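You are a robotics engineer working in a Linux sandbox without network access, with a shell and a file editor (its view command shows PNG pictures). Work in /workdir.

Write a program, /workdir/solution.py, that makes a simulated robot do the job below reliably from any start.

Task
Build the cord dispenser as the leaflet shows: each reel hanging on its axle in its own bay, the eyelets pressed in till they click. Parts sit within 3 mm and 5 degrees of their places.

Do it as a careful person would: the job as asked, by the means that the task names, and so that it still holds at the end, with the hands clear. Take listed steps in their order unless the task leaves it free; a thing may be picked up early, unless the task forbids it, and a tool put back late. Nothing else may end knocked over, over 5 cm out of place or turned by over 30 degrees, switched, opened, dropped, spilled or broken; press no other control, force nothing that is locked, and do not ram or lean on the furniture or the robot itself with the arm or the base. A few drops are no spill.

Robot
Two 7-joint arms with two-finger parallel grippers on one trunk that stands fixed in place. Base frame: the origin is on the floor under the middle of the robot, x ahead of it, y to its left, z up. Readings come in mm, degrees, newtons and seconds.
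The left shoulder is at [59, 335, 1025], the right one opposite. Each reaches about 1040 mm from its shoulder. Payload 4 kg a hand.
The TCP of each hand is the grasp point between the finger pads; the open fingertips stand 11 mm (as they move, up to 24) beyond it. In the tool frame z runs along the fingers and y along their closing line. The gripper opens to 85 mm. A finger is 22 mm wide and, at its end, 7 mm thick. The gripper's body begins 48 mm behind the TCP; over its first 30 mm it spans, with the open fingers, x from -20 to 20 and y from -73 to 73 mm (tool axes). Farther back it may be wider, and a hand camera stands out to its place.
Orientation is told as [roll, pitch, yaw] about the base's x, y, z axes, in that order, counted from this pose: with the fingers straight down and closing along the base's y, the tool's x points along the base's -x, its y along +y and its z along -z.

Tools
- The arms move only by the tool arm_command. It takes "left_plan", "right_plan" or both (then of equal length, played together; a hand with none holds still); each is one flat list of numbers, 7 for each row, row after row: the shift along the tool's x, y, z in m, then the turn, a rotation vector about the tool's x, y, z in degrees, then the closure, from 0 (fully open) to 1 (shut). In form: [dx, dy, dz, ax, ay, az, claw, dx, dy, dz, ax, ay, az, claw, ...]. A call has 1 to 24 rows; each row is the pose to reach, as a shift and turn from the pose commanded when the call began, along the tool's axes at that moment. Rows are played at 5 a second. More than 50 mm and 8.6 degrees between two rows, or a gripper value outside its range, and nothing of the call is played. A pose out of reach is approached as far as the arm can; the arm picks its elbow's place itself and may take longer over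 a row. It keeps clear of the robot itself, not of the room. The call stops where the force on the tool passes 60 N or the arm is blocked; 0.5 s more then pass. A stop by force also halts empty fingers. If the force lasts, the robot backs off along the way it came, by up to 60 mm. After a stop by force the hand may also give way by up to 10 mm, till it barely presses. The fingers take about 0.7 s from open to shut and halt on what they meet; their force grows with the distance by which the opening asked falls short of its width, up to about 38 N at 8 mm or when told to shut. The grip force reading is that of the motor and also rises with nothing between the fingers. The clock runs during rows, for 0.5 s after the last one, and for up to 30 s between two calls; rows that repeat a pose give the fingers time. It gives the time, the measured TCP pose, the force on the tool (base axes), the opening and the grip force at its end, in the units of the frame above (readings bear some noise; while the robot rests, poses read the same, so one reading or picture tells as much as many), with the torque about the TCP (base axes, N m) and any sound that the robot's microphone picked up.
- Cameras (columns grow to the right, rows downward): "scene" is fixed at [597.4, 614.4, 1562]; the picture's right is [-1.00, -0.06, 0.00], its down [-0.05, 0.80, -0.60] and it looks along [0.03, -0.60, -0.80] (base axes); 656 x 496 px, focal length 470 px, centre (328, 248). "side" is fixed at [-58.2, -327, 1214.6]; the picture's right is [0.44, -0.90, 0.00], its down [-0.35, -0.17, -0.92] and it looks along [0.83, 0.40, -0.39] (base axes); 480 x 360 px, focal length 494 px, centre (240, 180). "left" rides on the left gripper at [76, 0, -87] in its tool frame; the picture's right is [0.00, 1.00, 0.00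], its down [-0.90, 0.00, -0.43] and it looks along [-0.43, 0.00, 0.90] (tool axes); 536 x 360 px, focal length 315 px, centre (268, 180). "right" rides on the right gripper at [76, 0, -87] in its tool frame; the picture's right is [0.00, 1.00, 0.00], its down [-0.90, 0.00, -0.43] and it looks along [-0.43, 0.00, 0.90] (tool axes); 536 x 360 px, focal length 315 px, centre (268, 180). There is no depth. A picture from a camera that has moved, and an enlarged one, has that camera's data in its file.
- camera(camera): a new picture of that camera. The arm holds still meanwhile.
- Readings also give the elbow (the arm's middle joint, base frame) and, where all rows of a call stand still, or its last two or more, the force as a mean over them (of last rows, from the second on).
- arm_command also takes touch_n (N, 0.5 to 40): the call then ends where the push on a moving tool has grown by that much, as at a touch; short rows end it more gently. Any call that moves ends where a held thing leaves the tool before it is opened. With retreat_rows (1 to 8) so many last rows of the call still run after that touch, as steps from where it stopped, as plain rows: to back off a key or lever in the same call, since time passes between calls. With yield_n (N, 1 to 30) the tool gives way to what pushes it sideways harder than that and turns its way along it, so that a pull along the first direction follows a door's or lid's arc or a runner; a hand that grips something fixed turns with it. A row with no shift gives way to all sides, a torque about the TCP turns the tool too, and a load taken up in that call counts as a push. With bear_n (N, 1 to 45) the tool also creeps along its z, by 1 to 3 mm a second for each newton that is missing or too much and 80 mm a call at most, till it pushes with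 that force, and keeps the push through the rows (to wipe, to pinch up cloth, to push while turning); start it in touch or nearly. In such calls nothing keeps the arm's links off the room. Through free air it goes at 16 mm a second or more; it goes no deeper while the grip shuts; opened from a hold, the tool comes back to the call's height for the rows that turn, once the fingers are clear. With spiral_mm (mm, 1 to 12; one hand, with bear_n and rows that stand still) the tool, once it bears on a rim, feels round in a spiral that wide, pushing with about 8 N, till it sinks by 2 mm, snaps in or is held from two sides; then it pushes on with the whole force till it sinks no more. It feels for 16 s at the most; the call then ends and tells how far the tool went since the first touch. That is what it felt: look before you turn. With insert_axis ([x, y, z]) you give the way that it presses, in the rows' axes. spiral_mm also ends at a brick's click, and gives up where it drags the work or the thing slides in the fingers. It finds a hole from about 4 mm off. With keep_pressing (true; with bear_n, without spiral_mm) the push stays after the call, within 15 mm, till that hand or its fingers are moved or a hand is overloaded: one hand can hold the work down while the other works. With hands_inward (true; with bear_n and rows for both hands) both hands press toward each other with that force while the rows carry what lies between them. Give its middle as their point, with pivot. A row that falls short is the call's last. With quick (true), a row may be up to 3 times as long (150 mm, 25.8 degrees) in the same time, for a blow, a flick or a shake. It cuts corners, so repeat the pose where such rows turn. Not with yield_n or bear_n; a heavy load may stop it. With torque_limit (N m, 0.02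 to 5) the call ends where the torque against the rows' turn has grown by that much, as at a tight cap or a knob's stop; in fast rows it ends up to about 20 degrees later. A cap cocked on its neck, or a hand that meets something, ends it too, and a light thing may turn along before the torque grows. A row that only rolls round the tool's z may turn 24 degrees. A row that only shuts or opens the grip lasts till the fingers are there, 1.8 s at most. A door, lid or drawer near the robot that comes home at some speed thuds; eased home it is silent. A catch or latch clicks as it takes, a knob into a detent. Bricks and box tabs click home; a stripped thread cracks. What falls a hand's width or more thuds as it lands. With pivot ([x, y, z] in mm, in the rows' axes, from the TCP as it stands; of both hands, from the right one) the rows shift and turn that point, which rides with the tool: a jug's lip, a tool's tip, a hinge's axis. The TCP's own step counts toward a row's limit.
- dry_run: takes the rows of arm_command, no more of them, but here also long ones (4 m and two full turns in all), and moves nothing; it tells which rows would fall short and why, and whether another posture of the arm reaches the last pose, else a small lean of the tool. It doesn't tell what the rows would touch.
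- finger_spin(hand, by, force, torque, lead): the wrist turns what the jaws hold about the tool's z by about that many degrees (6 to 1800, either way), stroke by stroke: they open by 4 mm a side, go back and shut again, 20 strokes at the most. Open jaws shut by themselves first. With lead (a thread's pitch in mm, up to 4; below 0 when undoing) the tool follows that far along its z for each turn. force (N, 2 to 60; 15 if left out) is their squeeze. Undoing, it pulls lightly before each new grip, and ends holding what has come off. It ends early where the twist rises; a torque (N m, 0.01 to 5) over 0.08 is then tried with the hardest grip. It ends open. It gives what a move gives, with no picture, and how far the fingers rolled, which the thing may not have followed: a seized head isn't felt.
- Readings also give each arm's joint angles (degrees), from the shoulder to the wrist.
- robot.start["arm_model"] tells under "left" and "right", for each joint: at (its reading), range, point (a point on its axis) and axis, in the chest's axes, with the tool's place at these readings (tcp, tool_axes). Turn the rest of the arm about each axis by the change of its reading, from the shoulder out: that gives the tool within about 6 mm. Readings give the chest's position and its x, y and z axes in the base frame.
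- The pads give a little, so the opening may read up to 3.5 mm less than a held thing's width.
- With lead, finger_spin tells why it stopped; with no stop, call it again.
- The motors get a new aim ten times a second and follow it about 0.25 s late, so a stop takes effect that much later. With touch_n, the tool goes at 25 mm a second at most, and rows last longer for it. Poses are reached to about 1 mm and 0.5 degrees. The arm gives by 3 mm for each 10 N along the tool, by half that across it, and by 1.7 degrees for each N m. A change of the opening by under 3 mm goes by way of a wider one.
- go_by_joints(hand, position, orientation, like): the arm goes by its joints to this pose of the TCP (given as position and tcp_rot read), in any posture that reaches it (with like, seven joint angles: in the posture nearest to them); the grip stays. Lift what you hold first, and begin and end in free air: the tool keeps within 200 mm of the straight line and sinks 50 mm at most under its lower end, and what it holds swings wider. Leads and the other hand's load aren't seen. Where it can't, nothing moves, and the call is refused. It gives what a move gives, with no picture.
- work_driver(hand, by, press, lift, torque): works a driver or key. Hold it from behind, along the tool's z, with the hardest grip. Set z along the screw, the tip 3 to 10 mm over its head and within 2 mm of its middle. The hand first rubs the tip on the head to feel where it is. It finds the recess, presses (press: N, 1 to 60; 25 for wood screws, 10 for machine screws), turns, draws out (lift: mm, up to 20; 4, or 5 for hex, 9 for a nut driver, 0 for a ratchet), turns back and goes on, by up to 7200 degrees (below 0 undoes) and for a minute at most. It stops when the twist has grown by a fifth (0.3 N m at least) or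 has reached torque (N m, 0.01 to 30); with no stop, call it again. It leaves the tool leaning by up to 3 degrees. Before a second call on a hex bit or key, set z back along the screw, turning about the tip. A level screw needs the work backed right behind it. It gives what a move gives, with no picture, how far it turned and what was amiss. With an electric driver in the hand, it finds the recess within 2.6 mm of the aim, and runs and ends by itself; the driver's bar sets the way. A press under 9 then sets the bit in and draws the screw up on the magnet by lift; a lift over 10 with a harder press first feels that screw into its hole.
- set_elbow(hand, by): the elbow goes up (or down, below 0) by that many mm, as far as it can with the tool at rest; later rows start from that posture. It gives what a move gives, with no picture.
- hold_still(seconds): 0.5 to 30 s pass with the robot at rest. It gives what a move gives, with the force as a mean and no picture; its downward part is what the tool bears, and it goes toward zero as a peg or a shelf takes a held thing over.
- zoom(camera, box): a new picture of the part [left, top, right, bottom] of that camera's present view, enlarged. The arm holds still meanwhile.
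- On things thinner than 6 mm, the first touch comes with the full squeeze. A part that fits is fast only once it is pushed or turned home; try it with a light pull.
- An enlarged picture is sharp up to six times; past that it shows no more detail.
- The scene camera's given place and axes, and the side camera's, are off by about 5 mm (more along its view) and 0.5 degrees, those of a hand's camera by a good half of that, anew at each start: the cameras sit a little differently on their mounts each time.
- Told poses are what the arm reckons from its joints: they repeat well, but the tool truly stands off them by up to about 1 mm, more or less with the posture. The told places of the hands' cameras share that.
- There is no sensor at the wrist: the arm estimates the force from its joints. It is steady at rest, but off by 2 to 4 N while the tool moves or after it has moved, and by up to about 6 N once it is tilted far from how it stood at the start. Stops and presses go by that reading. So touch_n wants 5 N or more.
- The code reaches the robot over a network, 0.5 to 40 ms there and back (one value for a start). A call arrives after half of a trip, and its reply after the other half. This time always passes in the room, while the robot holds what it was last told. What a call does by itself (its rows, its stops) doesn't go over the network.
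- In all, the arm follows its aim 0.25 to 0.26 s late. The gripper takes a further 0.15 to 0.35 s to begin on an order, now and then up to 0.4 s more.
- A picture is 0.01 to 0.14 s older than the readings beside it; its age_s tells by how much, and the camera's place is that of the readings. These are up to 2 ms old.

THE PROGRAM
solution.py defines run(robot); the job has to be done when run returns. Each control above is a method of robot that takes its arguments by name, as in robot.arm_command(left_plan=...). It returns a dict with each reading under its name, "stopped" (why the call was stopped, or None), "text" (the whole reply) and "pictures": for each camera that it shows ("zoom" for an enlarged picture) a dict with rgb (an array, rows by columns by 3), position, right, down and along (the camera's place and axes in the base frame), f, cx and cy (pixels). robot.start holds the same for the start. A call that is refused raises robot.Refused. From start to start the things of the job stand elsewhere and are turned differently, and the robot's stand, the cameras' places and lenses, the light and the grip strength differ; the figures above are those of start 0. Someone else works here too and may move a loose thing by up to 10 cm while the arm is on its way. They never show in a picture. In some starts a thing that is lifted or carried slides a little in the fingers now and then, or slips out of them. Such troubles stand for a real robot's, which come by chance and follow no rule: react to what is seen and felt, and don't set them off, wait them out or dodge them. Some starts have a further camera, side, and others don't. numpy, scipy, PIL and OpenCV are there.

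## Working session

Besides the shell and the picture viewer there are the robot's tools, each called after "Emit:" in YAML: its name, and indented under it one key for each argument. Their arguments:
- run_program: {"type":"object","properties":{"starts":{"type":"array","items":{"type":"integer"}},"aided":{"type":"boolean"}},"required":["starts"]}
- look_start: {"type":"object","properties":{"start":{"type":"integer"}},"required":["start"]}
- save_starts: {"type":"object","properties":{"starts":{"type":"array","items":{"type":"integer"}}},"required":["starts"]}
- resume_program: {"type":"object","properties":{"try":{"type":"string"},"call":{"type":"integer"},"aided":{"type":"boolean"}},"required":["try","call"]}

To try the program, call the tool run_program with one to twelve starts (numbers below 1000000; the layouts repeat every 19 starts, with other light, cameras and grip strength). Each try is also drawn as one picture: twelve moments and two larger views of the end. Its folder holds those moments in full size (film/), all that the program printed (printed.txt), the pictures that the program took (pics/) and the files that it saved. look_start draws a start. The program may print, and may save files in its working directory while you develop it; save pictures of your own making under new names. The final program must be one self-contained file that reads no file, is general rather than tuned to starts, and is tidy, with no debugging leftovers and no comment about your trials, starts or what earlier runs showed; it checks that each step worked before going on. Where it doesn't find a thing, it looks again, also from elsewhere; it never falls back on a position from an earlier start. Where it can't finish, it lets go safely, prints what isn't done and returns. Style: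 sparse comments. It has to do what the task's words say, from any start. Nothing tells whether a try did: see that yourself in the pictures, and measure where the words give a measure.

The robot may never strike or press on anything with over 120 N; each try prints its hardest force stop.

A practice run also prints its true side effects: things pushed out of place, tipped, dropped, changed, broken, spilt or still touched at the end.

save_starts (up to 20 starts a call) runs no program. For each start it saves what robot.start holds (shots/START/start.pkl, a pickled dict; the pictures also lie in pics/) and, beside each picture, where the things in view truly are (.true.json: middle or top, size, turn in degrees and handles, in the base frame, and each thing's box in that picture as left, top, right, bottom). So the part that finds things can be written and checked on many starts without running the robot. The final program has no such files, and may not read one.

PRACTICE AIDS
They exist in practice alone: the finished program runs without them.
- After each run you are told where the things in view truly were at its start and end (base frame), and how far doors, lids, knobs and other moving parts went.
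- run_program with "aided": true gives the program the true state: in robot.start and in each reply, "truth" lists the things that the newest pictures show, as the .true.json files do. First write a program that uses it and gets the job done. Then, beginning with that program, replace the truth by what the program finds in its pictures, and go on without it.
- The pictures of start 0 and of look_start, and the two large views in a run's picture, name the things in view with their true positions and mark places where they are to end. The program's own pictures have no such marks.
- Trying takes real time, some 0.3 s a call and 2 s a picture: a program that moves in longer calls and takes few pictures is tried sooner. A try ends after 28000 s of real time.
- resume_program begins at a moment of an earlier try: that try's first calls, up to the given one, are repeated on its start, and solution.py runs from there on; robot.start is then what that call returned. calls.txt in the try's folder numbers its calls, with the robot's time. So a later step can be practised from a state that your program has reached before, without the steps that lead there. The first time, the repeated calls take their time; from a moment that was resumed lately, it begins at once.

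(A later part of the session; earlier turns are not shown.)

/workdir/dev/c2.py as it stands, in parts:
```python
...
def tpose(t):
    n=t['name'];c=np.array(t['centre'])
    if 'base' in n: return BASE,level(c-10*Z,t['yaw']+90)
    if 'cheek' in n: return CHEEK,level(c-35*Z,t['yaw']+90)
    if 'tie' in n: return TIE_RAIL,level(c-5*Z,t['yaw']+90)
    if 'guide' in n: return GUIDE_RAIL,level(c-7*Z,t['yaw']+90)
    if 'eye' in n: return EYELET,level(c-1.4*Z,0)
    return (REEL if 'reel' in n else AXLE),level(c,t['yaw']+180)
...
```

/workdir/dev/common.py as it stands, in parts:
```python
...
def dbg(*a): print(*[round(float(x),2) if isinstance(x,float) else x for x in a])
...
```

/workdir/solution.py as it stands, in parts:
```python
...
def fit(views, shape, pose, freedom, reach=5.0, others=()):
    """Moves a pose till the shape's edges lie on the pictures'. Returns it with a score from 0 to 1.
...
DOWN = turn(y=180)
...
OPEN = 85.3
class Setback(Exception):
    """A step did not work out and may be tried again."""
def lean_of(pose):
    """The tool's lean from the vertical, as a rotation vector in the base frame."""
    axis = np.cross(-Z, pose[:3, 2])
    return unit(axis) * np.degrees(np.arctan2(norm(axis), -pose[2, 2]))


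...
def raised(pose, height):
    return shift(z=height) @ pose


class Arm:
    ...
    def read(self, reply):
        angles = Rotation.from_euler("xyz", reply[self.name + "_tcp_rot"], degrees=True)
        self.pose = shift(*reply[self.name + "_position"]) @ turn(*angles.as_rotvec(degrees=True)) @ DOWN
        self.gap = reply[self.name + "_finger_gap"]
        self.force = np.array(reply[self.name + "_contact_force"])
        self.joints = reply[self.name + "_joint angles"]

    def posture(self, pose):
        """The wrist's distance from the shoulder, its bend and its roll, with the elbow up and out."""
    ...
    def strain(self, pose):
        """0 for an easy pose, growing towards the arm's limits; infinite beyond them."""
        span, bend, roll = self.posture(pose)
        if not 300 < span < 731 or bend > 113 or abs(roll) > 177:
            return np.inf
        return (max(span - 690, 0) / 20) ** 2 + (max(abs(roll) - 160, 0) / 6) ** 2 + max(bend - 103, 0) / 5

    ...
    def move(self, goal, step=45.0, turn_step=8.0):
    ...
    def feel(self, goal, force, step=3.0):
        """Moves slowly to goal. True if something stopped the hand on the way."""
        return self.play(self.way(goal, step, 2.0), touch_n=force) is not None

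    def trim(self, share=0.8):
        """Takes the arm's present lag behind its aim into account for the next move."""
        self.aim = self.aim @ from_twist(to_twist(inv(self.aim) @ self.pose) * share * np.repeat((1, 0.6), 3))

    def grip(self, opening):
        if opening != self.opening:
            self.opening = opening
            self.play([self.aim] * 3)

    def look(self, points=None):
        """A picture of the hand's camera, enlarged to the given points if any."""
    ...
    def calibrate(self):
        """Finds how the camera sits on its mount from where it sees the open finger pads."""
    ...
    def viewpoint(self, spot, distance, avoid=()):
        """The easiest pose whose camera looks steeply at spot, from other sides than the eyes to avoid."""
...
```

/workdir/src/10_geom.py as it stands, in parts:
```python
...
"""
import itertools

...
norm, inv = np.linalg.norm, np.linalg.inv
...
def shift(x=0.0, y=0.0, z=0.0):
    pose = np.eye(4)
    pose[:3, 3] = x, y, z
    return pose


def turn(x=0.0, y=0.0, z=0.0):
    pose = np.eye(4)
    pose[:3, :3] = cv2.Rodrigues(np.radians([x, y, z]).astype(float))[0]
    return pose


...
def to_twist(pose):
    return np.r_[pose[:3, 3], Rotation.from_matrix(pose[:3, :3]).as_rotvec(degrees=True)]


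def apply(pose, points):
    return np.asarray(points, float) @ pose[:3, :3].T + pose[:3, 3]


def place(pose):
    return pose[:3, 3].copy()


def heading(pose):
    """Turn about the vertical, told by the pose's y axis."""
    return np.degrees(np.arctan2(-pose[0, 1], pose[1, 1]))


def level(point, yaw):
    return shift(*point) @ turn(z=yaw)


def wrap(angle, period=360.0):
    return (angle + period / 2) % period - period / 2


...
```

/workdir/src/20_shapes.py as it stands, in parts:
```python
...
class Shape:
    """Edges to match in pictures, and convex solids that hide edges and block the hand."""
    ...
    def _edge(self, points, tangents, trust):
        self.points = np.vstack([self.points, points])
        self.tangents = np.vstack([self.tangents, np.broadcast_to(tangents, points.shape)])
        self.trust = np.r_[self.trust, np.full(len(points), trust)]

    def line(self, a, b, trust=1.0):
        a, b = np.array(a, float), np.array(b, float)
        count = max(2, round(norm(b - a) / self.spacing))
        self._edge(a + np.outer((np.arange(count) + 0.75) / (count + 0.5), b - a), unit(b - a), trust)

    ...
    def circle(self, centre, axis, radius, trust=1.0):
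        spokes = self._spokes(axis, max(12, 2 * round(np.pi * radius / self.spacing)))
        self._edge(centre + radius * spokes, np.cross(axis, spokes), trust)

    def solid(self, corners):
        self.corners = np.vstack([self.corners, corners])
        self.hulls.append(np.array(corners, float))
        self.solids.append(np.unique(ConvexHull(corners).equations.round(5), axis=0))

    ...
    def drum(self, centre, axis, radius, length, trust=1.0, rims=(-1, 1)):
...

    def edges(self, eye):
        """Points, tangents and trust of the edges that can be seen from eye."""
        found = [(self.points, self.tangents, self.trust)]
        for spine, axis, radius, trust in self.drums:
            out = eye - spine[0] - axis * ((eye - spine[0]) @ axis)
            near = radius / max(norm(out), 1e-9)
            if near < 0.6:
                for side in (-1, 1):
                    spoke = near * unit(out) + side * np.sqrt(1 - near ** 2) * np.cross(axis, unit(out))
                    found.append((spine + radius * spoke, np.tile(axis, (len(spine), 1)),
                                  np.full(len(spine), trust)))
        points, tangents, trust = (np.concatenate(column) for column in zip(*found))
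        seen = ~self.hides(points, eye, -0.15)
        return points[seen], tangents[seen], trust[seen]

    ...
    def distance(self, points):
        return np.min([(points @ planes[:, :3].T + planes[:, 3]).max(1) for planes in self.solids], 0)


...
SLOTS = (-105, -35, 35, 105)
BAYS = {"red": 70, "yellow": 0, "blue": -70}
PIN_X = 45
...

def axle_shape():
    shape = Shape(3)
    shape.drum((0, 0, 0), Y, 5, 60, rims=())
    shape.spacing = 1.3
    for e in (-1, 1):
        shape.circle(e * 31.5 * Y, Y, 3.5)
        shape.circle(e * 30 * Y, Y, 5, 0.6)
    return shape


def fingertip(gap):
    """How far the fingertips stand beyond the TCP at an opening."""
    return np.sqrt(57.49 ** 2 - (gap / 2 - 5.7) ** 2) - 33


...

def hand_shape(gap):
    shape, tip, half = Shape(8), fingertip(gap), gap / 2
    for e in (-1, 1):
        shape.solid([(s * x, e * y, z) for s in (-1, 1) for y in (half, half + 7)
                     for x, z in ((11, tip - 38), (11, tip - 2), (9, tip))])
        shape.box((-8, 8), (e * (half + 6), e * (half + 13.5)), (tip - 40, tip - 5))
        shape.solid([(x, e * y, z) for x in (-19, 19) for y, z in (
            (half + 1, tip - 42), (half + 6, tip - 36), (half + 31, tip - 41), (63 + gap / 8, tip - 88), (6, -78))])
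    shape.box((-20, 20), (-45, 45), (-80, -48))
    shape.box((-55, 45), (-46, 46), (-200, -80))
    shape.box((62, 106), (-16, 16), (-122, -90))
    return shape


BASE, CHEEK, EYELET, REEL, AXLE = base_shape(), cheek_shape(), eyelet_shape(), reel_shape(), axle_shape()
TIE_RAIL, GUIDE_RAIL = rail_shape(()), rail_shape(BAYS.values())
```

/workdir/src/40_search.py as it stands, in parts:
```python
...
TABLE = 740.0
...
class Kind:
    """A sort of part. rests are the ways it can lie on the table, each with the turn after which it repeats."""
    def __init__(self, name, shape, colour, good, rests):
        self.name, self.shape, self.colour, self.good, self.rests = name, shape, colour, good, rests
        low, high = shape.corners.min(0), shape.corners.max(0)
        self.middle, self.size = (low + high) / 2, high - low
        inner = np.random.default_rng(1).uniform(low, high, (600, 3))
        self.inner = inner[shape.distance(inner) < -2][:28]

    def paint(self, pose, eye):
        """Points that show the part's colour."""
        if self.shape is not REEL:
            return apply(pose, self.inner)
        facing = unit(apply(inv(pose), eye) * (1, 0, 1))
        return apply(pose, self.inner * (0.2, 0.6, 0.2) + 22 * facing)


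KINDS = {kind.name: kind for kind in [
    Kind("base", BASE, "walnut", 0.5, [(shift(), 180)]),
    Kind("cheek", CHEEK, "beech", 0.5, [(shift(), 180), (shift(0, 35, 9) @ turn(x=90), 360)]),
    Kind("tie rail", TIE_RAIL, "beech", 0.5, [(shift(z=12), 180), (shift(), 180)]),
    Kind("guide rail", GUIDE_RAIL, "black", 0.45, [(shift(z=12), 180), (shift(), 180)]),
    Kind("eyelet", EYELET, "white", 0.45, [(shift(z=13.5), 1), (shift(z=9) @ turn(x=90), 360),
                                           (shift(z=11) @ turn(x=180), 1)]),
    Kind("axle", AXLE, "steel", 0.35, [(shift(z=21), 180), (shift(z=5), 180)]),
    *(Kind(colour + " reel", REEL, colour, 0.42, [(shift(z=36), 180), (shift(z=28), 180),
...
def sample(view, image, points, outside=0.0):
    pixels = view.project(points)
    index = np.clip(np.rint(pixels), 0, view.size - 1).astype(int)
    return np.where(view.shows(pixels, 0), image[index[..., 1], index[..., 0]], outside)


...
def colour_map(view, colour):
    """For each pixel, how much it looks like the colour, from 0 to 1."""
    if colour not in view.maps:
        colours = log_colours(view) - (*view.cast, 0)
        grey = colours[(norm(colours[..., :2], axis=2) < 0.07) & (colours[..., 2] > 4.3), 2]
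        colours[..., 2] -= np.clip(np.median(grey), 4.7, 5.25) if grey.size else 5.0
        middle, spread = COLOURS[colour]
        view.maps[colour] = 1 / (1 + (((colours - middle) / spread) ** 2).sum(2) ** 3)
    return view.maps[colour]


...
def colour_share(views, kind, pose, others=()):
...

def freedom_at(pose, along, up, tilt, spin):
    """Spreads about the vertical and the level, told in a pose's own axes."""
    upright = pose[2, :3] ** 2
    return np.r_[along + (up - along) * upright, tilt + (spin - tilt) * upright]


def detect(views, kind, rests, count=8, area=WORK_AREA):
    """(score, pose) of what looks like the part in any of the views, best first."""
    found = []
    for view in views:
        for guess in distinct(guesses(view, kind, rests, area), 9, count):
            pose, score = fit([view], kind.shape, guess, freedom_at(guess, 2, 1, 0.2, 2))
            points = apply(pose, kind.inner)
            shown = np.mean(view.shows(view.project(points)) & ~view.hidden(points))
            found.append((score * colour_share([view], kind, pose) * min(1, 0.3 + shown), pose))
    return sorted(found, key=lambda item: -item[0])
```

View /workdir/pics/a.png

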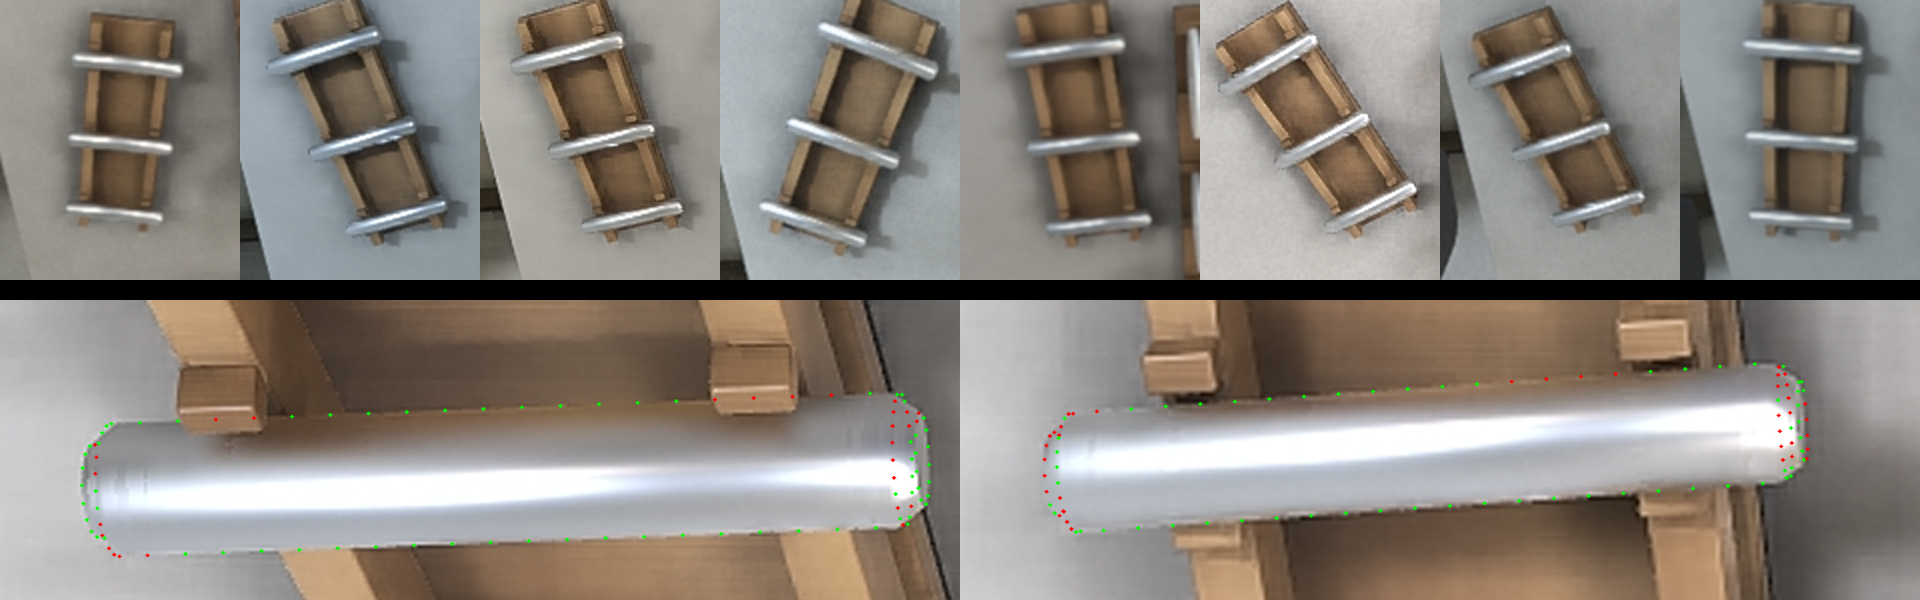

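```bash
cd /workdir; python3 - <<'E'
s=open('src/20_shapes.py').read()
a=s.index("def axle_shape");b=s.index("def fingertip")
s=s[:a]+'''def axle_shape():
    shape = Shape(2)
    shape.drum((0, 0, 0), Y, 5, 59, rims=())
    for e in (-1, 1):
        shape.drum((0, e * 30.4, 0), Y, 4.1, 0.4, 0.5, rims=())
        shape.circle(e * 31.5 * Y, Y, 3)
    return shape


'''+s[b:]
s=s.replace('''    def edges(self, eye):''','''    def add(self, other, offset):
        self._edge(other.points + offset, other.tangents, other.trust)
        self.drums += [(spine + offset, *rest) for spine, *rest in other.drums]
        for hull in other.hulls:
            self.solid(hull + offset)

    @functools.cached_property
    def skin(self):
        """Points on and between the corners of the solids."""
        points = np.vstack([(t * hull[:, None] + (1 - t) * hull).reshape(-1, 3) for hull in self.hulls
                            for t in np.linspace(0, 0.5, int(np.ptp(hull, axis=0).max() / 12) + 2)])
        keep = np.unique((points / 5).round(), axis=0, return_index=True)[1]
        return np.vstack([self.corners, points[keep]])

    def edges(self, eye):''')
s=s.replace("def hand_shape(gap):","@functools.lru_cache\ndef hand_shape(gap):")
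open('src/20_shapes.py','w').write(s)
s=open('src/10_geom.py').read().replace("import itertools","import functools\nimport itertools");open('src/10_geom.py','w').write(s)
s=open('src/40_search.py').read()
s=s.replace('''** 3)
    return view.maps[colour]''','''** 3)
        if colour == "steel":
            ridge = ndimage.white_tophat(colours[..., 2], int(12 * view.f / (view.pose[2, 3] - TABLE)) + 2)
            view.maps[colour] *= np.clip(ridge / 0.08 - 0.4, 0, 1)
    return view.maps[colour]''')
s=s.replace('''        if self.shape is not REEL:
''','''        if self.shape is AXLE:
            return apply(pose, self.inner * (0.5, 1, 0.5))
        if self.shape is not REEL:
''')
s=s.replace('''def freedom_at(pose, along, up, tilt, spin):
    """Spreads about the vertical and the level, told in a pose's own axes."""
    upright = pose[2, :3] ** 2
    return np.r_[along + (up - along) * upright, tilt + (spin - tilt) * upright]''','''def freedom_at(pose, across, along, tilt, spin, axis=Z):
    """Spreads across and along an axis, and of turns off it and about it, told in a pose's own axes."""
    share = (axis @ pose[:3, :3]) ** 2
    return np.r_[across + (along - across) * share, tilt + (spin - tilt) * share]


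def match(views, kind, pose, freedom, others=()):
    """Fits a part's edges; the score also counts its colour."""
    pose, score = fit(views, kind.shape, pose, freedom * kind.telling, others)
    score *= min(1, 1.2 * colour_share(views, kind, pose, others))
    if kind.shape is AXLE:
        beyond = apply(pose, [[(0, e * y, 0) for y in range(37, 49, 2)] for e in (-1, 1)])
        score *= 1 - 0.6 * min(sample(view, colour_map(view, "steel"), beyond).mean(1).max() for view in views)
    return pose, score''')
s=s.replace("pose, score = fit([view], kind.shape, guess, freedom_at(guess, 2, 1, 0.2, 2))","pose, score = match([view], kind, guess, freedom_at(guess, 2, 1, 0.2, 2))").replace("score * colour_share([view], kind, pose) * min","score * min")
s=s.replace("""        inner = np.random""","""        self.telling = np.r_[1, 1, 1, 1, shape not in (REEL, AXLE), shape is not EYELET]
        inner = np.random""")
s=s.replace("Kind(\"axle\", AXLE, \"steel\", 0.35","Kind(\"axle\", AXLE, \"steel\", 0.4")
open('src/40_search.py','w').write(s)
E
cat > src/60_job.py <<'E'

# ---------------------------------------------------------------- the job

def pinch(point, width, lean, yaw=0.0):
    """The tool pose that holds a part at point with the lower ends of its pads, leaning about the closing line."""
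    return shift(*point) @ turn(z=yaw) @ turn(y=-lean) @ DOWN @ shift(z=7 - fingertip(width))


def dip(lean):
    """How far the fingertips reach below the point of a pinch."""
    return 4 + 3 * np.cos(np.radians(lean)) + 8 * abs(np.sin(np.radians(lean)))


class Handling:
    """How a sort of part is held and put in its place.

    width: between the pads; spare: extra opening; grasps: (cost, tool pose in the part's frame);
    twins: turns that leave the part the same; entry: the height above its seat at which it engages;
    press: how far the hand aims past the seat; force: the push at which the hand stops.
    """

    def __init__(self, width, spare, grasps, twins, entry=0, press=0, force=8):
        self.width, self.spare, self.grasps, self.twins = width, spare, grasps, twins
        self.entry, self.press, self.force = entry, press, force


HALF_TURNS = [turn(), turn(z=180)]
LEANS = range(-35, 36, 5)
HANDLING = {
    CHEEK: Handling(18, 16, [(abs(lean - 5) / 12, pinch((0, 0, 50), 18, lean) @ shift(z=7)) for lean in LEANS],
                    HALF_TURNS, 10, 6, 28),
    EYELET: Handling(18, 14, [(abs(lean) / 6, pinch((0, 0, 1.5 + dip(lean)), 18, lean)) for lean in range(0, 21, 5)],
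                     [turn(z=yaw) for yaw in range(0, 360, 15)], 8, 9, 35),
    REEL: Handling(46, 26, [(abs(lean - 5) / 12, pinch((0, 0, 14.5 + dip(lean)), 46, lean)) for lean in LEANS],
                   HALF_TURNS, 18, 0, 6),
    AXLE: Handling(10, 16, [(abs(roll) / 8, turn(y=roll) @ pinch((0, -34.5, 0), 10, 0, -90)) for roll in range(-20, 21, 5)],
                   HALF_TURNS),
    **dict.fromkeys((TIE_RAIL, GUIDE_RAIL), Handling(
        22, 14, [(abs(lean) / 8 + abs(y) / 10, pinch((0, y, 2), 22, lean, 90))
                 for lean in range(-24, 25, 4) for y in (-7, 0, 7)], HALF_TURNS, 11, 3, 14)),
}


class Part:
    def __init__(self, kind, pose):
        self.kind, self.shape, self.pose = kind, kind.shape, pose
        self.seat = None


class Job:
    def __init__(self, robot):
        self.robot = robot
        self.arms = [Arm(robot, "left"), Arm(robot, "right")]
        self.arm = self.arms[1]
        self.base, self.parts, self.table = None, [], TABLE
        self.assembly = KINDS["base"]
        self.held = self.in_hand = None

    # ------------------------------------------------------------ moving about

    def things(self, *but):
        return [(BASE, self.base)] * ("base" not in but) + [
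            (part.shape, part.pose) for part in self.parts if part not in but]

    def clearance(self, pose, gap, *but):
        skin = apply(pose, hand_shape(gap).skin)
        room = skin[:, 2].min() - self.table
        skin = skin[skin[:, 2] < self.table + 110]
        for shape, at in self.things(*but) if len(skin) else ():
            local = apply(inv(at), skin)
            local = local[((local > shape.corners.min(0) - 8) & (local < shape.corners.max(0) + 8)).all(1)]
            room = min(room, shape.distance(local).min(initial=8))
        return room

    def overhead(self, pose):
        """The pose raised till the hand and its load pass over everything on the table."""
        points = hand_shape(0).corners
        if self.held:
            points = np.vstack([points, apply(self.in_hand, self.held.shape.corners)])
        top = max([apply(part.pose, part.shape.corners)[:, 2].max() for part in self.parts
                   if part is not self.held] + [self.table + 70])
        return raised(pose, max(0, top + 14 - apply(pose, points)[:, 2].min()))

    def travel(self, goal):
        arm, step = self.arm, 30 if self.held else 45
        offset = to_twist(inv(arm.aim) @ goal)
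        if norm((place(goal) - place(arm.aim))[:2]) > 25 or norm(offset[3:]) > 12:
            for via in (self.overhead(arm.aim), self.overhead(goal)):
                if not np.allclose(via, arm.aim) and not np.allclose(via, goal):
                    arm.move(via, step)
        arm.move(goal, step)

    def park(self, arm):
        self.arm = arm
        self.travel(level((470, arm.side * 470, 1080), arm.side * 45) @ DOWN)

    def use(self, arm):
        if arm is not self.arm:
            self.park(self.arm)
            self.arm = arm
        return arm

    # ------------------------------------------------------------ looking

    def view_of(self, spot, distance, avoid=()):
        arm = self.use(min(self.arms, key=lambda a: norm(spot - a.shoulder) - 120 * (a is self.arm)))
        arm.grip(OPEN)
        self.travel(arm.viewpoint(spot, distance, avoid))
        return arm.look()

    def survey(self):
        for arm in self.arms:
            arm.calibrate()
        self.park(self.arms[0])
        self.arm = self.arms[1]
        views = [self.view_of(np.array([x, y, TABLE + 20]), 340) for x, y in (
            (620, -230), (790, -200), (740, 30), (590, 30), (620, 310), (810, 290))]
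        self.base = detect(views[2:4], KINDS["base"], KINDS["base"].rests, 3)[0][1]
        self.base = level(place(self.base), wrap(heading(self.base), 180))
        for name, count, some in (("cheek", 4, views[3:]), ("tie rail", 1, views[3:4]), ("guide rail", 1, views[3:4]), ("eyelet", 3, views[4:]),
                            *((colour + " reel", 1, views[:2]) for colour in BAYS), ("axle", 3, views[:2])):
            kind = KINDS[name]
            for score, pose in detect(some, kind, kind.rests[:1], count + 4):
                if count and score > kind.good and not self.taken(kind, pose):
                    self.parts.append(Part(kind, pose))
                    dbg(name, score, place(pose), heading(pose))
                    count -= 1

    def taken(self, kind, pose, *but):
        points = apply(pose, kind.inner)
        return any(np.mean(shape.distance(apply(inv(at), points)) < 2) > 0.25 for shape, at in self.things(*but))

    def see_base(self, views):
        loose = [(part.shape, part.pose) for part in self.parts if part.seat is None]
        pose, score = fit(views, self.assembly.shape, level(place(self.base), heading(self.base)), (2, 2, 1, 0.15, 0.15, 0.8), loose)
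        dbg('  base', score, to_twist(pose))
        if score < 0.42:
            raise Setback("the base is not where it was")
        self.base = pose
        for part in self.parts:
            if part.seat is not None:
                part.pose = pose @ part.seat

    def see_part(self, part, views, spread=2.5):
        pose, score = match(views, part.kind, part.pose, freedom_at(part.pose, spread, 0.8, 0.3, spread), self.things(part))
        moved = norm(apply(pose, part.shape.corners) - apply(part.pose, part.shape.corners), axis=1).max()
        dbg('  see', part.kind.name, score, moved, place(pose), heading(pose))
        if score < part.kind.good * 0.85:
            raise Setback(f"the {part.kind.name} is not where it was")
        part.pose = pose
        return moved

    def see_held(self, view):
        part, tool = self.held, self.arm.pose
        guess = tool @ self.in_hand
        pose, score = match([view], part.kind, guess, freedom_at(guess, 2, 0.4, 0.4, 2, tool[:3, 1]))
        dbg('  held', score, to_twist(inv(guess) @ pose), 'gap', self.arm.gap)
        if score < part.kind.good * 0.7:
            raise Setback(f"the {part.kind.name} has shifted in the hand")
        part.pose, self.in_hand = pose, inv(tool) @ pose

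    # ------------------------------------------------------------ picking

    def plan(self, part, target):
        """The easiest (arm, part's pose, grasp, target's twin) for taking a part to target."""
        how, options = HANDLING[part.shape], []
        for arm, (cost, grasp) in itertools.product(self.arms, how.grasps):
            def effort(pose):
                return (max(arm.strain(pose), arm.strain(raised(pose, 40)))
                        + abs(arm.posture(pose)[2] - 125) / 80)
            starts = [(effort(part.pose @ twin @ grasp), twin) for twin in how.twins]
            ends = [(effort(target @ twin @ grasp), twin) for twin in how.twins]
            options += [(cost + a + b + (arm is not self.arm), arm, part.pose @ first, grasp, last)
                        for (a, first), (b, last) in itertools.product(starts, ends) if a + b < np.inf]
        best, least = None, np.inf
        for cost, arm, pose, grasp, twin in sorted(options, key=lambda option: option[0])[:250]:
            if cost < least:
                room = min(self.clearance(pose @ grasp, how.width + how.spare, part) - 1,
                           self.clearance(raised(target @ twin @ grasp, 2), how.width + 8, part))
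                if cost + 2 * max(0, 1 - room) < least:
                    best, least = (arm, pose, grasp, twin), cost + 2 * max(0, 1 - room)
        if best is None:
            raise Setback(f"the {part.kind.name} is out of reach")
        dbg(' plan', part.kind.name, best[0].name, least, lean_of(best[1] @ best[2]), np.array(best[0].posture(best[1] @ best[2])), np.array(best[0].posture(target @ best[3] @ best[2])))
        return best

    def hover(self, part, grasp):
        """Brings the open hand just above its grasp and finds the part exactly."""
        how, arm = HANDLING[part.shape], self.arm
        for _ in range(4):
            goal = part.pose @ grasp
            height = apply(part.pose, part.shape.corners)[:, 2].max() + 14 - apply(goal, hand_shape(0).corners)[:, 2].min()
            self.travel(raised(goal, height))
            arm.grip(how.width + how.spare)
            if self.see_part(part, [arm.look(apply(part.pose, part.shape.corners))]) < 4:
                return
        raise Setback(f"the {part.kind.name} does not keep still")

    def reach_down(self, goal):
        self.arm.trim()
        if self.arm.feel(goal, 8, 5):
            raise Setback("the hand met something on its way down")

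    def take(self, part, grasp):
        how, arm = HANDLING[part.shape], self.arm
        self.reach_down(part.pose @ grasp)
        arm.grip(0)
        dbg('  gap', arm.gap, arm.force, to_twist(inv(part.pose @ grasp) @ arm.pose))
        if not how.width - 5 < arm.gap < how.width + 2:
            raise Setback(f"the fingers missed the {part.kind.name}")
        self.held, self.in_hand = part, inv(grasp)
        arm.move(raised(arm.aim, 14), 5)

    def let_go(self):
        arm = self.arm
        arm.grip(HANDLING[self.held.shape].width + 9)
        self.held.pose, self.held = arm.pose @ self.in_hand, None

    # ------------------------------------------------------------ mounting

    def put(self, seat, twin):
        part, arm, how = self.held, self.arm, HANDLING[self.held.shape]

        def goal():
            return self.base @ seat @ twin @ inv(self.in_hand)

        self.travel(self.overhead(goal()))
        for height in (how.entry + 12, how.entry + 4, None):
            view = arm.look()
            self.see_held(view)
            self.see_base([view])
            dbg('  off', to_twist(inv(self.base @ seat) @ part.pose @ inv(twin)))
            arm.trim()
            if height:
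                arm.move(raised(goal(), height), 20 if height > how.entry + 5 else 4)
        arm.move(raised(goal(), how.entry + 1), 2)
        free = arm.force
        stopped = arm.feel(raised(goal(), -how.press), how.force, 1.5)
        dbg('  down', stopped, to_twist(inv(self.base @ seat) @ arm.pose @ self.in_hand @ inv(twin)), arm.force - free)
        if not stopped:
            arm.move(goal(), 4)
        self.let_go()
        arm.move(raised(arm.aim, 50), 20)
        view = arm.look()
        self.see_base([view])
        self.see_part(part, [view])
        dbg('  result', to_twist(inv(self.base @ seat) @ part.pose @ inv(twin)))
        part.seat = seat
        whole = Shape(6)
        for shape, offset in [(BASE, 0 * Z)] + [(p.shape, place(p.seat)) for p in self.parts if p.seat is not None]:
            whole.add(shape, offset)
        self.assembly = Kind("base", whole, "walnut", 0.4, KINDS["base"].rests)

    def choose(self, name):
        return min((p for p in self.parts if p.kind.name == name and p.seat is None), key=lambda p: norm(place(p.pose) - place(self.base)))

    def mount(self, name, seat):
        part = self.choose(name)
        arm, part.pose, grasp, twin = self.plan(part, self.base @ seat)
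        self.use(arm)
        self.hover(part, grasp)
        if part.shape is REEL:
            self.reach_down(part.pose @ grasp)
            arm.grip(44)
            arm.grip(OPEN)
            lean = np.degrees(np.arcsin(grasp[0, 2]))
            self.reach_down(part.pose @ pinch((0, 0, 0), 63, lean))
            arm.grip(61)
            dbg('  squeeze', arm.gap)
            arm.grip(72)
            arm.move(part.pose @ grasp, 8)
        self.take(part, grasp)
        self.put(seat, twin)

    def thread(self, colour):
        reel, axle = self.choose(colour + " reel"), self.choose("axle")
        reel.pose = level(place(reel.pose), wrap(heading(reel.pose), 180))
        arm, axle.pose, grasp, twin = self.plan(axle, reel.pose)
        reel.pose = reel.pose @ twin
        self.use(arm)
        self.hover(axle, grasp)
        self.take(axle, grasp)

        def goal(y):
            return reel.pose @ shift(y=y) @ inv(self.in_hand)

        self.travel(raised(goal(-35), 60))
        view = arm.look()
        self.see_held(view)
        self.see_part(reel, [view])
        arm.move(raised(goal(-62), 45))
        arm.move(goal(-62), 20)
        self.see_held(arm.look(apply(arm.pose @ self.in_hand, AXLE.corners)))
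        self.in_hand = inv(grasp)
        arm.trim()
        arm.move(goal(-56), 3)
        for y in (-45, -1.5):
            arm.trim()
            dbg('  in', arm.feel(goal(y), 6, 4), to_twist(inv(reel.pose) @ arm.pose @ self.in_hand))
        self.let_go()
        arm.move(goal(-15), 8)
        self.parts.remove(axle)


def run(robot):
    job = Job(robot)
    job.survey()
    for y in SLOTS:
        job.mount("cheek", shift(0, y, 10))
    job.mount("tie rail", shift(PIN_X, 0, 40))
    job.mount("guide rail", shift(-PIN_X, 0, 40))
    for y in BAYS.values():
        job.mount("eyelet", shift(-PIN_X, -y, 54))
    for colour, y in BAYS.items():
        job.thread(colour)
        job.mount(colour + " reel", shift(0, y, 66))
E
cat > dev/b.sh <<'E'
cd /workdir; cat src/*.py dev/tail.py > solution.py; python3 solution.py
E
sh dev/b.sh
```

```text
(no output)
```

Emit:
run_program:
  starts: [0]
  aided: true

```text
start 0: the program ran to its end; ended at 223 s after 157 calls; force stops 0; side effects: cd eyelet2 is still touched; picture: runs/007_start0/film.png
truly, at the start (base frame, mm): dispenser base middle [717.0, 20.0, 750.0], turned -87.0 degrees; side cheek middle [617.0, 215.0, 775.0], turned -102.0 degrees; side cheek middle [611.0, 274.0, 775.0], turned -87.0 degrees; side cheek middle [861.0, 216.0, 775.0], turned -83.0 degrees; side cheek middle [864.0, 268.0, 775.0], turned -96.0 degrees; steel axle middle [623.0, -275.0, 761.0], turned -176.0 degrees; red reel middle [638.0, -178.0, 776.0], turned -177.0 degrees; steel axle middle [678.0, -271.0, 761.0], turned -176.0 degrees; yellow reel middle [722.0, -173.0, 776.0], turned -177.0 degrees; steel axle middle [733.0, -267.0, 761.0], turned -176.0 degrees; blue reel middle [553.0, -183.0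, 776.0], turned -177.0 degrees; guide rail middle [528.0, 57.0, 759.0], turned -94.0 degrees; tie rail middle [582.0, 53.0, 757.0], turned -94.0 degrees; cord eyelet middle [649.0, 411.0, 755.0], turned -115.0 degrees; cord eyelet middle [695.0, 391.0, 755.0], turned -115.0 degrees; cord eyelet middle [740.0, 370.0, 755.0], turned -115.0 degrees
truly, at the end (base frame, mm): dispenser base middle [718.0, 20.0, 750.0], turned -87.0 degrees; side cheek middle [723.0, -85.0, 783.0], turned 93.0 degrees; side cheek middle [717.0, 55.0, 783.0], turned -87.0 degrees; side cheek middle [720.0, -15.0, 783.0], turned -87.0 degrees; side cheek middle [713.0, 125.0, 783.0], turned -87.0 degrees; steel axle middle [623.0, -275.0, 761.0], turned -176.0 degrees; red reel middle [638.0, -178.0, 776.0], turned -177.0 degrees; steel axle middle [678.0, -271.0, 761.0], turned -176.0 degrees; yellow reel middle [722.0, -173.0, 776.0], turned -177.0 degrees; steel axle middle [733.0, -267.0, 761.0], turned -176.0 degrees; blue reel middle [553.0, -183.0, 776.0], turned -177.0 degrees; guide rail middle [673.0, 18.0, 785.0], turned -87.0 degrees; tie rail middle [764.0, 22.0, 783.0], turned -87.0 degrees; cord eyelet middle [649.0, 412.0, 755.0], turned -114.0 degrees; cord eyelet middle [694.0, 391.0, 755.0], turned -114.0 degrees; cord eyelet middle [676.0, -52.0, 841.0], turned -143.0 degrees
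Traceback (most recent call last):
  File "solution.py", line 1087, in run
    _run(_L)
    ~~~~^^^^
  File "solution.py", line 1045, in run
    job.mount("eyelet", shift(-PIN_X, -y, 54))
    ~~~~~~~~~^^^^^^^^^^^^^^^^^^^^^^^^^^^^^^^^^
  File "solution.py", line 1005, in mount
    self.put(seat, twin)
    ~~~~~~~~^^^^^^^^^^^^
  File "solution.py", line 962, in put
    self.see_held(view)
    ~~~~~~~~~~~~~^^^^^^
  File "solution.py", line 891, in see_held
    raise Setback(f"the {part.kind.name} has shifted in the hand")
<run_path>.Setback: the eyelet has shifted in the hand
```

```bash
cd /workdir; d=$(ls -d runs/*|tail -1); cat $d/dbg.txt | cut -c1-220
```

```text
[2] cal 0.91
[4] cal 0.93
[18] cheek 0.83 [610.11 275.71 739.07] 2.57
[18] cheek 0.83 [863.22 267.12 740.26] 174.47
[18] cheek 0.81 [616.48 216.12 739.45] 168.04
[18] cheek 0.81 [859.81 215.68 739.98] 7.49
[18] tie rail 0.81 [580.06  52.92 752.16] 175.73
[18] guide rail 0.79 [525.9   56.91 753.12] 175.76
[18] eyelet 0.86 [694.65 390.38 753.31] 0.0
[18] eyelet 0.85 [740.52 369.55 753.05] 0.0
[18] eyelet 0.85 [649.16 411.42 753.06] 0.0
[18] red reel 0.76 [ 636.46 -178.04  775.4 ] 3.39
[18] yellow reel 0.82 [ 721.64 -172.86  775.07] 3.22
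[18] blue reel 0.76 [ 551.53 -182.78  775.89] 3.1
[18] axle 0.7 [ 734.51 -267.09  760.69] 3.02
[18] axle 0.52 [ 621.99 -275.67  760.03] 4.59
[18] axle 0.48 [ 679.22 -271.32  760.98] 3.37
[18]  plan cheek left 3.78 [ 4.39 19.42 -0.  ] [681.69  93.81 -14.66] [702.04  67.83 123.09]
[23]   see cheek 0.66 1.61 [617.52 215.08 739.4 ] 168.23
[25]   gap 18.1 [-0.9  1.5  1.8] [ 0.43 -0.26 -0.38 -0.07 -0.04 -0.02]
[30]   held 0.68 [-0.05 -0.02  0.44 -0.01  0.44  0.05] gap 18.1
[30]   base 0.93 [716.07  19.36 740.99   0.03   0.06   3.09]
[30]   off [ 1.39 -0.17 73.65 -0.23  0.28 -0.01]
[32]   held 0.72 [-0.28 -0.05  0.04 -0.    0.13 -0.08] gap 18.1
[32]   base 0.91 [716.49  19.67 740.72   0.06   0.09   3.14]
[32]   off [-2.16  0.23 21.12 -0.17  0.38 -0.11]
[34]   held 0.72 [-0.05 -0.04  0.02 -0.04  0.   -0.04] gap 18.1
[34]   base 0.91 [716.21  19.92 739.86   0.05   0.16   3.15]
[34]   off [ 0.53 -0.21 14.41 -0.2  -0.08 -0.15]
[36]   down False [ 0.54 -0.36 -1.51  0.18  0.21 -0.21] [-1.2  0.9  6.5]
[40]   base 0.93 [716.    19.77 739.92   0.08   0.14   3.37]
[40]   see cheek 0.67 1.14 [721.47 -84.72 749.42] 3.29
[40]   result [-0.7   0.38 -0.35  0.12  0.03 -0.07]
[40]  plan cheek left 2.03 [  3.38 -24.77   0.  ] [682.87  54.04 138.42] [638.98  56.71 109.54]
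[45]   see cheek 0.7 1.22 [860.37 215.47 740.16] 7.44
[47]   gap 18.1 [-1.1 -0.9 -1. ] [ 0.53  0.77 -0.66  0.11 -0.01 -0.07]
[51]   held 0.72 [ 1.11 -0.05 -0.42 -0.2  -0.03  0.13] gap 18.1
[51]   base 0.67 [716.79  20.45 738.86   0.14   0.07   3.09]
[51]   off [ 0.13 -0.72 83.16 -0.25  0.2   0.58]
[53]   held 0.72 [-0.17  0.04  0.13 -0.05 -0.    0.1 ] gap 18.1
[53]   base 0.62 [717.08  20.43 739.14   0.3    0.02   3.1 ]
[53]   off [-0.33  0.78 21.03 -0.45 -0.15  0.27]
[55]   held 0.74 [-0.05  0.07  0.05  0.04  0.01  0.06] gap 18.1
[55]   base 0.61 [717.11  20.65 738.85   0.34   0.02   3.02]
[55]   off [ 0.48 -0.01 15.21  0.09 -0.14 -0.14]
[57]   down False [ 0.16 -0.56 -0.6  -0.09 -0.04  0.08] [-2.6  0.5  8.1]
[61]   base 0.64 [716.94  20.12 739.12   0.25   0.     3.11]
[61]   see cheek 0.67 1.04 [718.36 -15.19 748.37] 3.05
[61]   result [-0.49 -0.29 -0.6  -0.04  0.46 -0.06]
[61]  plan cheek left 0.55 [ 0.67 -9.91  0.  ] [506.04  47.86 128.27] [670.46  67.68 132.66]
[66]   see cheek 0.71 2.06 [610.29 274.41 739.77] 3.04
[68]   gap 18.1 [-1.7 -0.3  0.7] [-0.11 -0.29 -0.37 -0.17  0.09 -0.08]
[72]   held 0.7 [ 0.01  0.07  0.5  -0.02 -0.32  0.02] gap 18.1
[72]   base 0.66 [716.93  20.05 737.77   0.07  -0.05   3.07]
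[72]   off [-0.72 -0.49 82.64  0.31  0.03  0.02]
[74]   held 0.7 [-0.18  0.   -0.75  0.02  0.58 -0.  ] gap 18.1
[74]   base 0.6 [716.84  20.03 737.62   0.25  -0.03   3.04]
[74]   off [ 0.6   0.67 22.13 -0.34  0.6   0.06]
[76]   held 0.71 [ 0.03  0.07 -0.01  0.03  0.    0.07] gap 18.1
[76]   base 0.6 [717.1   20.54 738.23   0.15   0.11   3.05]
[76]   off [-0.43  0.25 13.09  0.28 -0.04  0.12]
[78]   down False [-0.66 -0.69 -0.22  0.19  0.26  0.2 ] [-1.2  0.5  6.3]
[82]   base 0.63 [717.35  19.97 738.14   0.17  -0.08   3.07]
[82]   see cheek 0.68 0.59 [714.53  54.85 748.35] 3.05
[82]   result [-0.93  0.01  0.11 -0.02  0.2  -0.02]
[82]  plan cheek left 2.46 [ -2.3  -24.87   0.  ] [673.98  48.43 160.3 ] [564.89  47.45 107.05]
[86]   see cheek 0.68 1.02 [863.7  267.68 739.79] -5.62
[88]   gap 18.1 [-0.2 -1.8  0.6] [-0.06 -0.08  0.38 -0.03  0.03  0.35]
[92]   held 0.73 [-0.46  0.08  0.59 -0.03  0.29  0.29] gap 18.1
[92]   base 0.64 [717.32  18.95 737.87  -0.05  -0.12   2.97]
[92]   off [-1.    1.22 82.99  0.21  0.51  0.  ]
[94]   held 0.71 [-0.32  0.08  0.07  0.05  0.2   0.08] gap 18.1
[94]   base 0.57 [717.34  19.56 737.97   0.06   0.07   2.91]
[94]   off [ 0.53 -0.59 22.1   0.14  0.02  0.14]
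[96]   held 0.73 [-0.13  0.08  0.04  0.06  0.07  0.05] gap 18.1
[96]   base 0.54 [716.71  19.99 737.86   0.1    0.2    2.84]
[96]   off [-0.59  0.61 14.16  0.16  0.07  0.26]
[98]   down False [-1.7  -0.62  4.4   0.06 -0.53  0.22] [-12.5   2.5  16.1]
[102]   base 0.61 [717.85  19.85 737.77  -0.07  -0.04   2.46]
[102]   see cheek 0.66 2.62 [711.46 124.54 749.75] 2.71
[102]   result [-1.87 -0.14  2.11  0.18  0.06  0.25]
[102]  plan tie rail left 14.15 [-23.93   1.6    0.  ] [552.5   39.76  64.12] [724.46  75.57  69.87]
[107]   see tie rail 0.75 1.18 [581.19  52.61 752.26] -4.27
[109]   gap 22.0 [0.1 1.6 3.2] [ 0.95  0.09 -1.31  0.11  0.11  0.12]
[113]   held 0.8 [-0.02 -0.89 -0.82 -1.73 -0.   -0.45] gap 22.0
[113]   base 0.71 [719.19  19.76 739.04  -0.16   0.23   2.52]
[113]   off [-2.04 -0.88 63.05 -1.67 -0.32 -0.43]
[115]   held 0.87 [ 0.03  0.01 -0.07 -0.15 -0.01 -0.01] gap 22.0
[115]   base 0.68 [718.83  19.49 739.26  -0.15   0.07   2.6 ]
[115]   off [ 0.55  0.07 22.63 -0.53  0.    0.01]
[117]   held 0.86 [0.02 0.03 0.02 0.09 0.   0.02] gap 22.0
[117]   base 0.65 [718.43  19.15 738.09  -0.15   0.2    2.56]
[117]   off [ 1.07  0.63 16.44  0.05 -0.12  0.07]
[119]   down False [ 0.43 -0.06  1.54 -0.45 -0.22 -0.1 ] [0.3 1.1 5.4]
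[123]   base 0.72 [717.35  19.87 737.29  -0.07   0.38   2.62]
[123]   see tie rail 0.77 0.52 [763.04  21.11 777.39] 2.68
[123]   result [ 0.43 -0.89  0.4   0.15 -0.31  0.06]
[123]  plan guide rail left 2.55 [ 0.02 -0.13  0.  ] [545.69  55.89  31.29] [697.08  79.21  47.82]
[128]   see guide rail 0.63 5.05 [530.22  55.47 752.04] -4.34
[130]   see guide rail 0.64 0.88 [530.85  54.88 752.03] -4.35
[132]   gap 22.0 [-0.8 -0.6 -1.1] [-0.1  -0.36  0.07 -0.08 -0.15  0.05]
[136]   held 0.57 [-0.11  0.29  0.1   0.04 -0.03  0.1 ] gap 22.0
[136]   base 0.66 [718.47  19.04 738.84  -0.15  -0.22   2.65]
[136]   off [-0.15  0.81 58.3   0.29  0.59 -0.25]
[138]   held 0.58 [-0.03  0.02 -0.01  0.04 -0.02  0.  ] gap 22.0
[138]   base 0.55 [717.9   19.03 739.32   0.09  -0.1    3.  ]
[138]   off [ 0.84  0.36 22.8  -0.42 -0.05 -0.1 ]
[140]   held 0.59 [-0.02 -0.05  0.09 -0.13  0.02  0.02] gap 22.0
[140]   base 0.53 [717.87  19.47 739.02   0.1   -0.06   2.9 ]
[140]   off [-0.33 -0.4  15.38 -0.06 -0.07 -0.08]
[142]   down False [ 0.08  0.02 -0.72 -0.16 -0.07 -0.08] [0.9 1.4 2.9]
[146]   base 0.67 [718.13  19.43 737.75  -0.18  -0.3    2.58]
[146]   see guide rail 0.65 1.44 [672.48  17.52 777.38] 2.72
[146]   result [-0.49  0.02 -0.14  0.16  0.3   0.13]
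[146]  plan eyelet left 1.74 [ 5.   -8.69  0.  ] [634.64  60.41 125.28] [687.65  71.91 126.56]
[151]   see eyelet 0.71 0.32 [740.44 369.74 752.83] 30.0
[153]   gap 17.6 [-1.2 -2.1  0. ] [-0.07  0.36  0.02 -0.08  0.19 -0.19]
[157]   held 0.2 [ 2.85 -0.07 -2.11  0.26  2.93 -0.  ] gap 17.6
[157] Traceback (most recent call last):
  File "solution.py", line 1087, in run
    _run(_L)
    ~~~~^^^^
  File "solution.py", line 1045, in run
    job.mount("eyelet", shift(-PIN_X, -y, 54))
    ~~~~~~~~~^^^^^^^^^^^^^^^^^^^^^^^^^^^^^^^^^
  File "solution.py", line 1005, in mount
    self.put(seat, twin)
    ~~~~~~~~^^^^^^^^^^^^
  File "solution.py", line 962, in put
    self.see_held(view)
    ~~~~~~~~~~~~~^^^^^^
  File "solution.py", line 891, in see_held
    raise Setback(f"the {part.kind.name} has shifted in the hand")
<run_path>.Setback: the eyelet has shifted in the hand

[157] real 214.4 cpu 27.64
```

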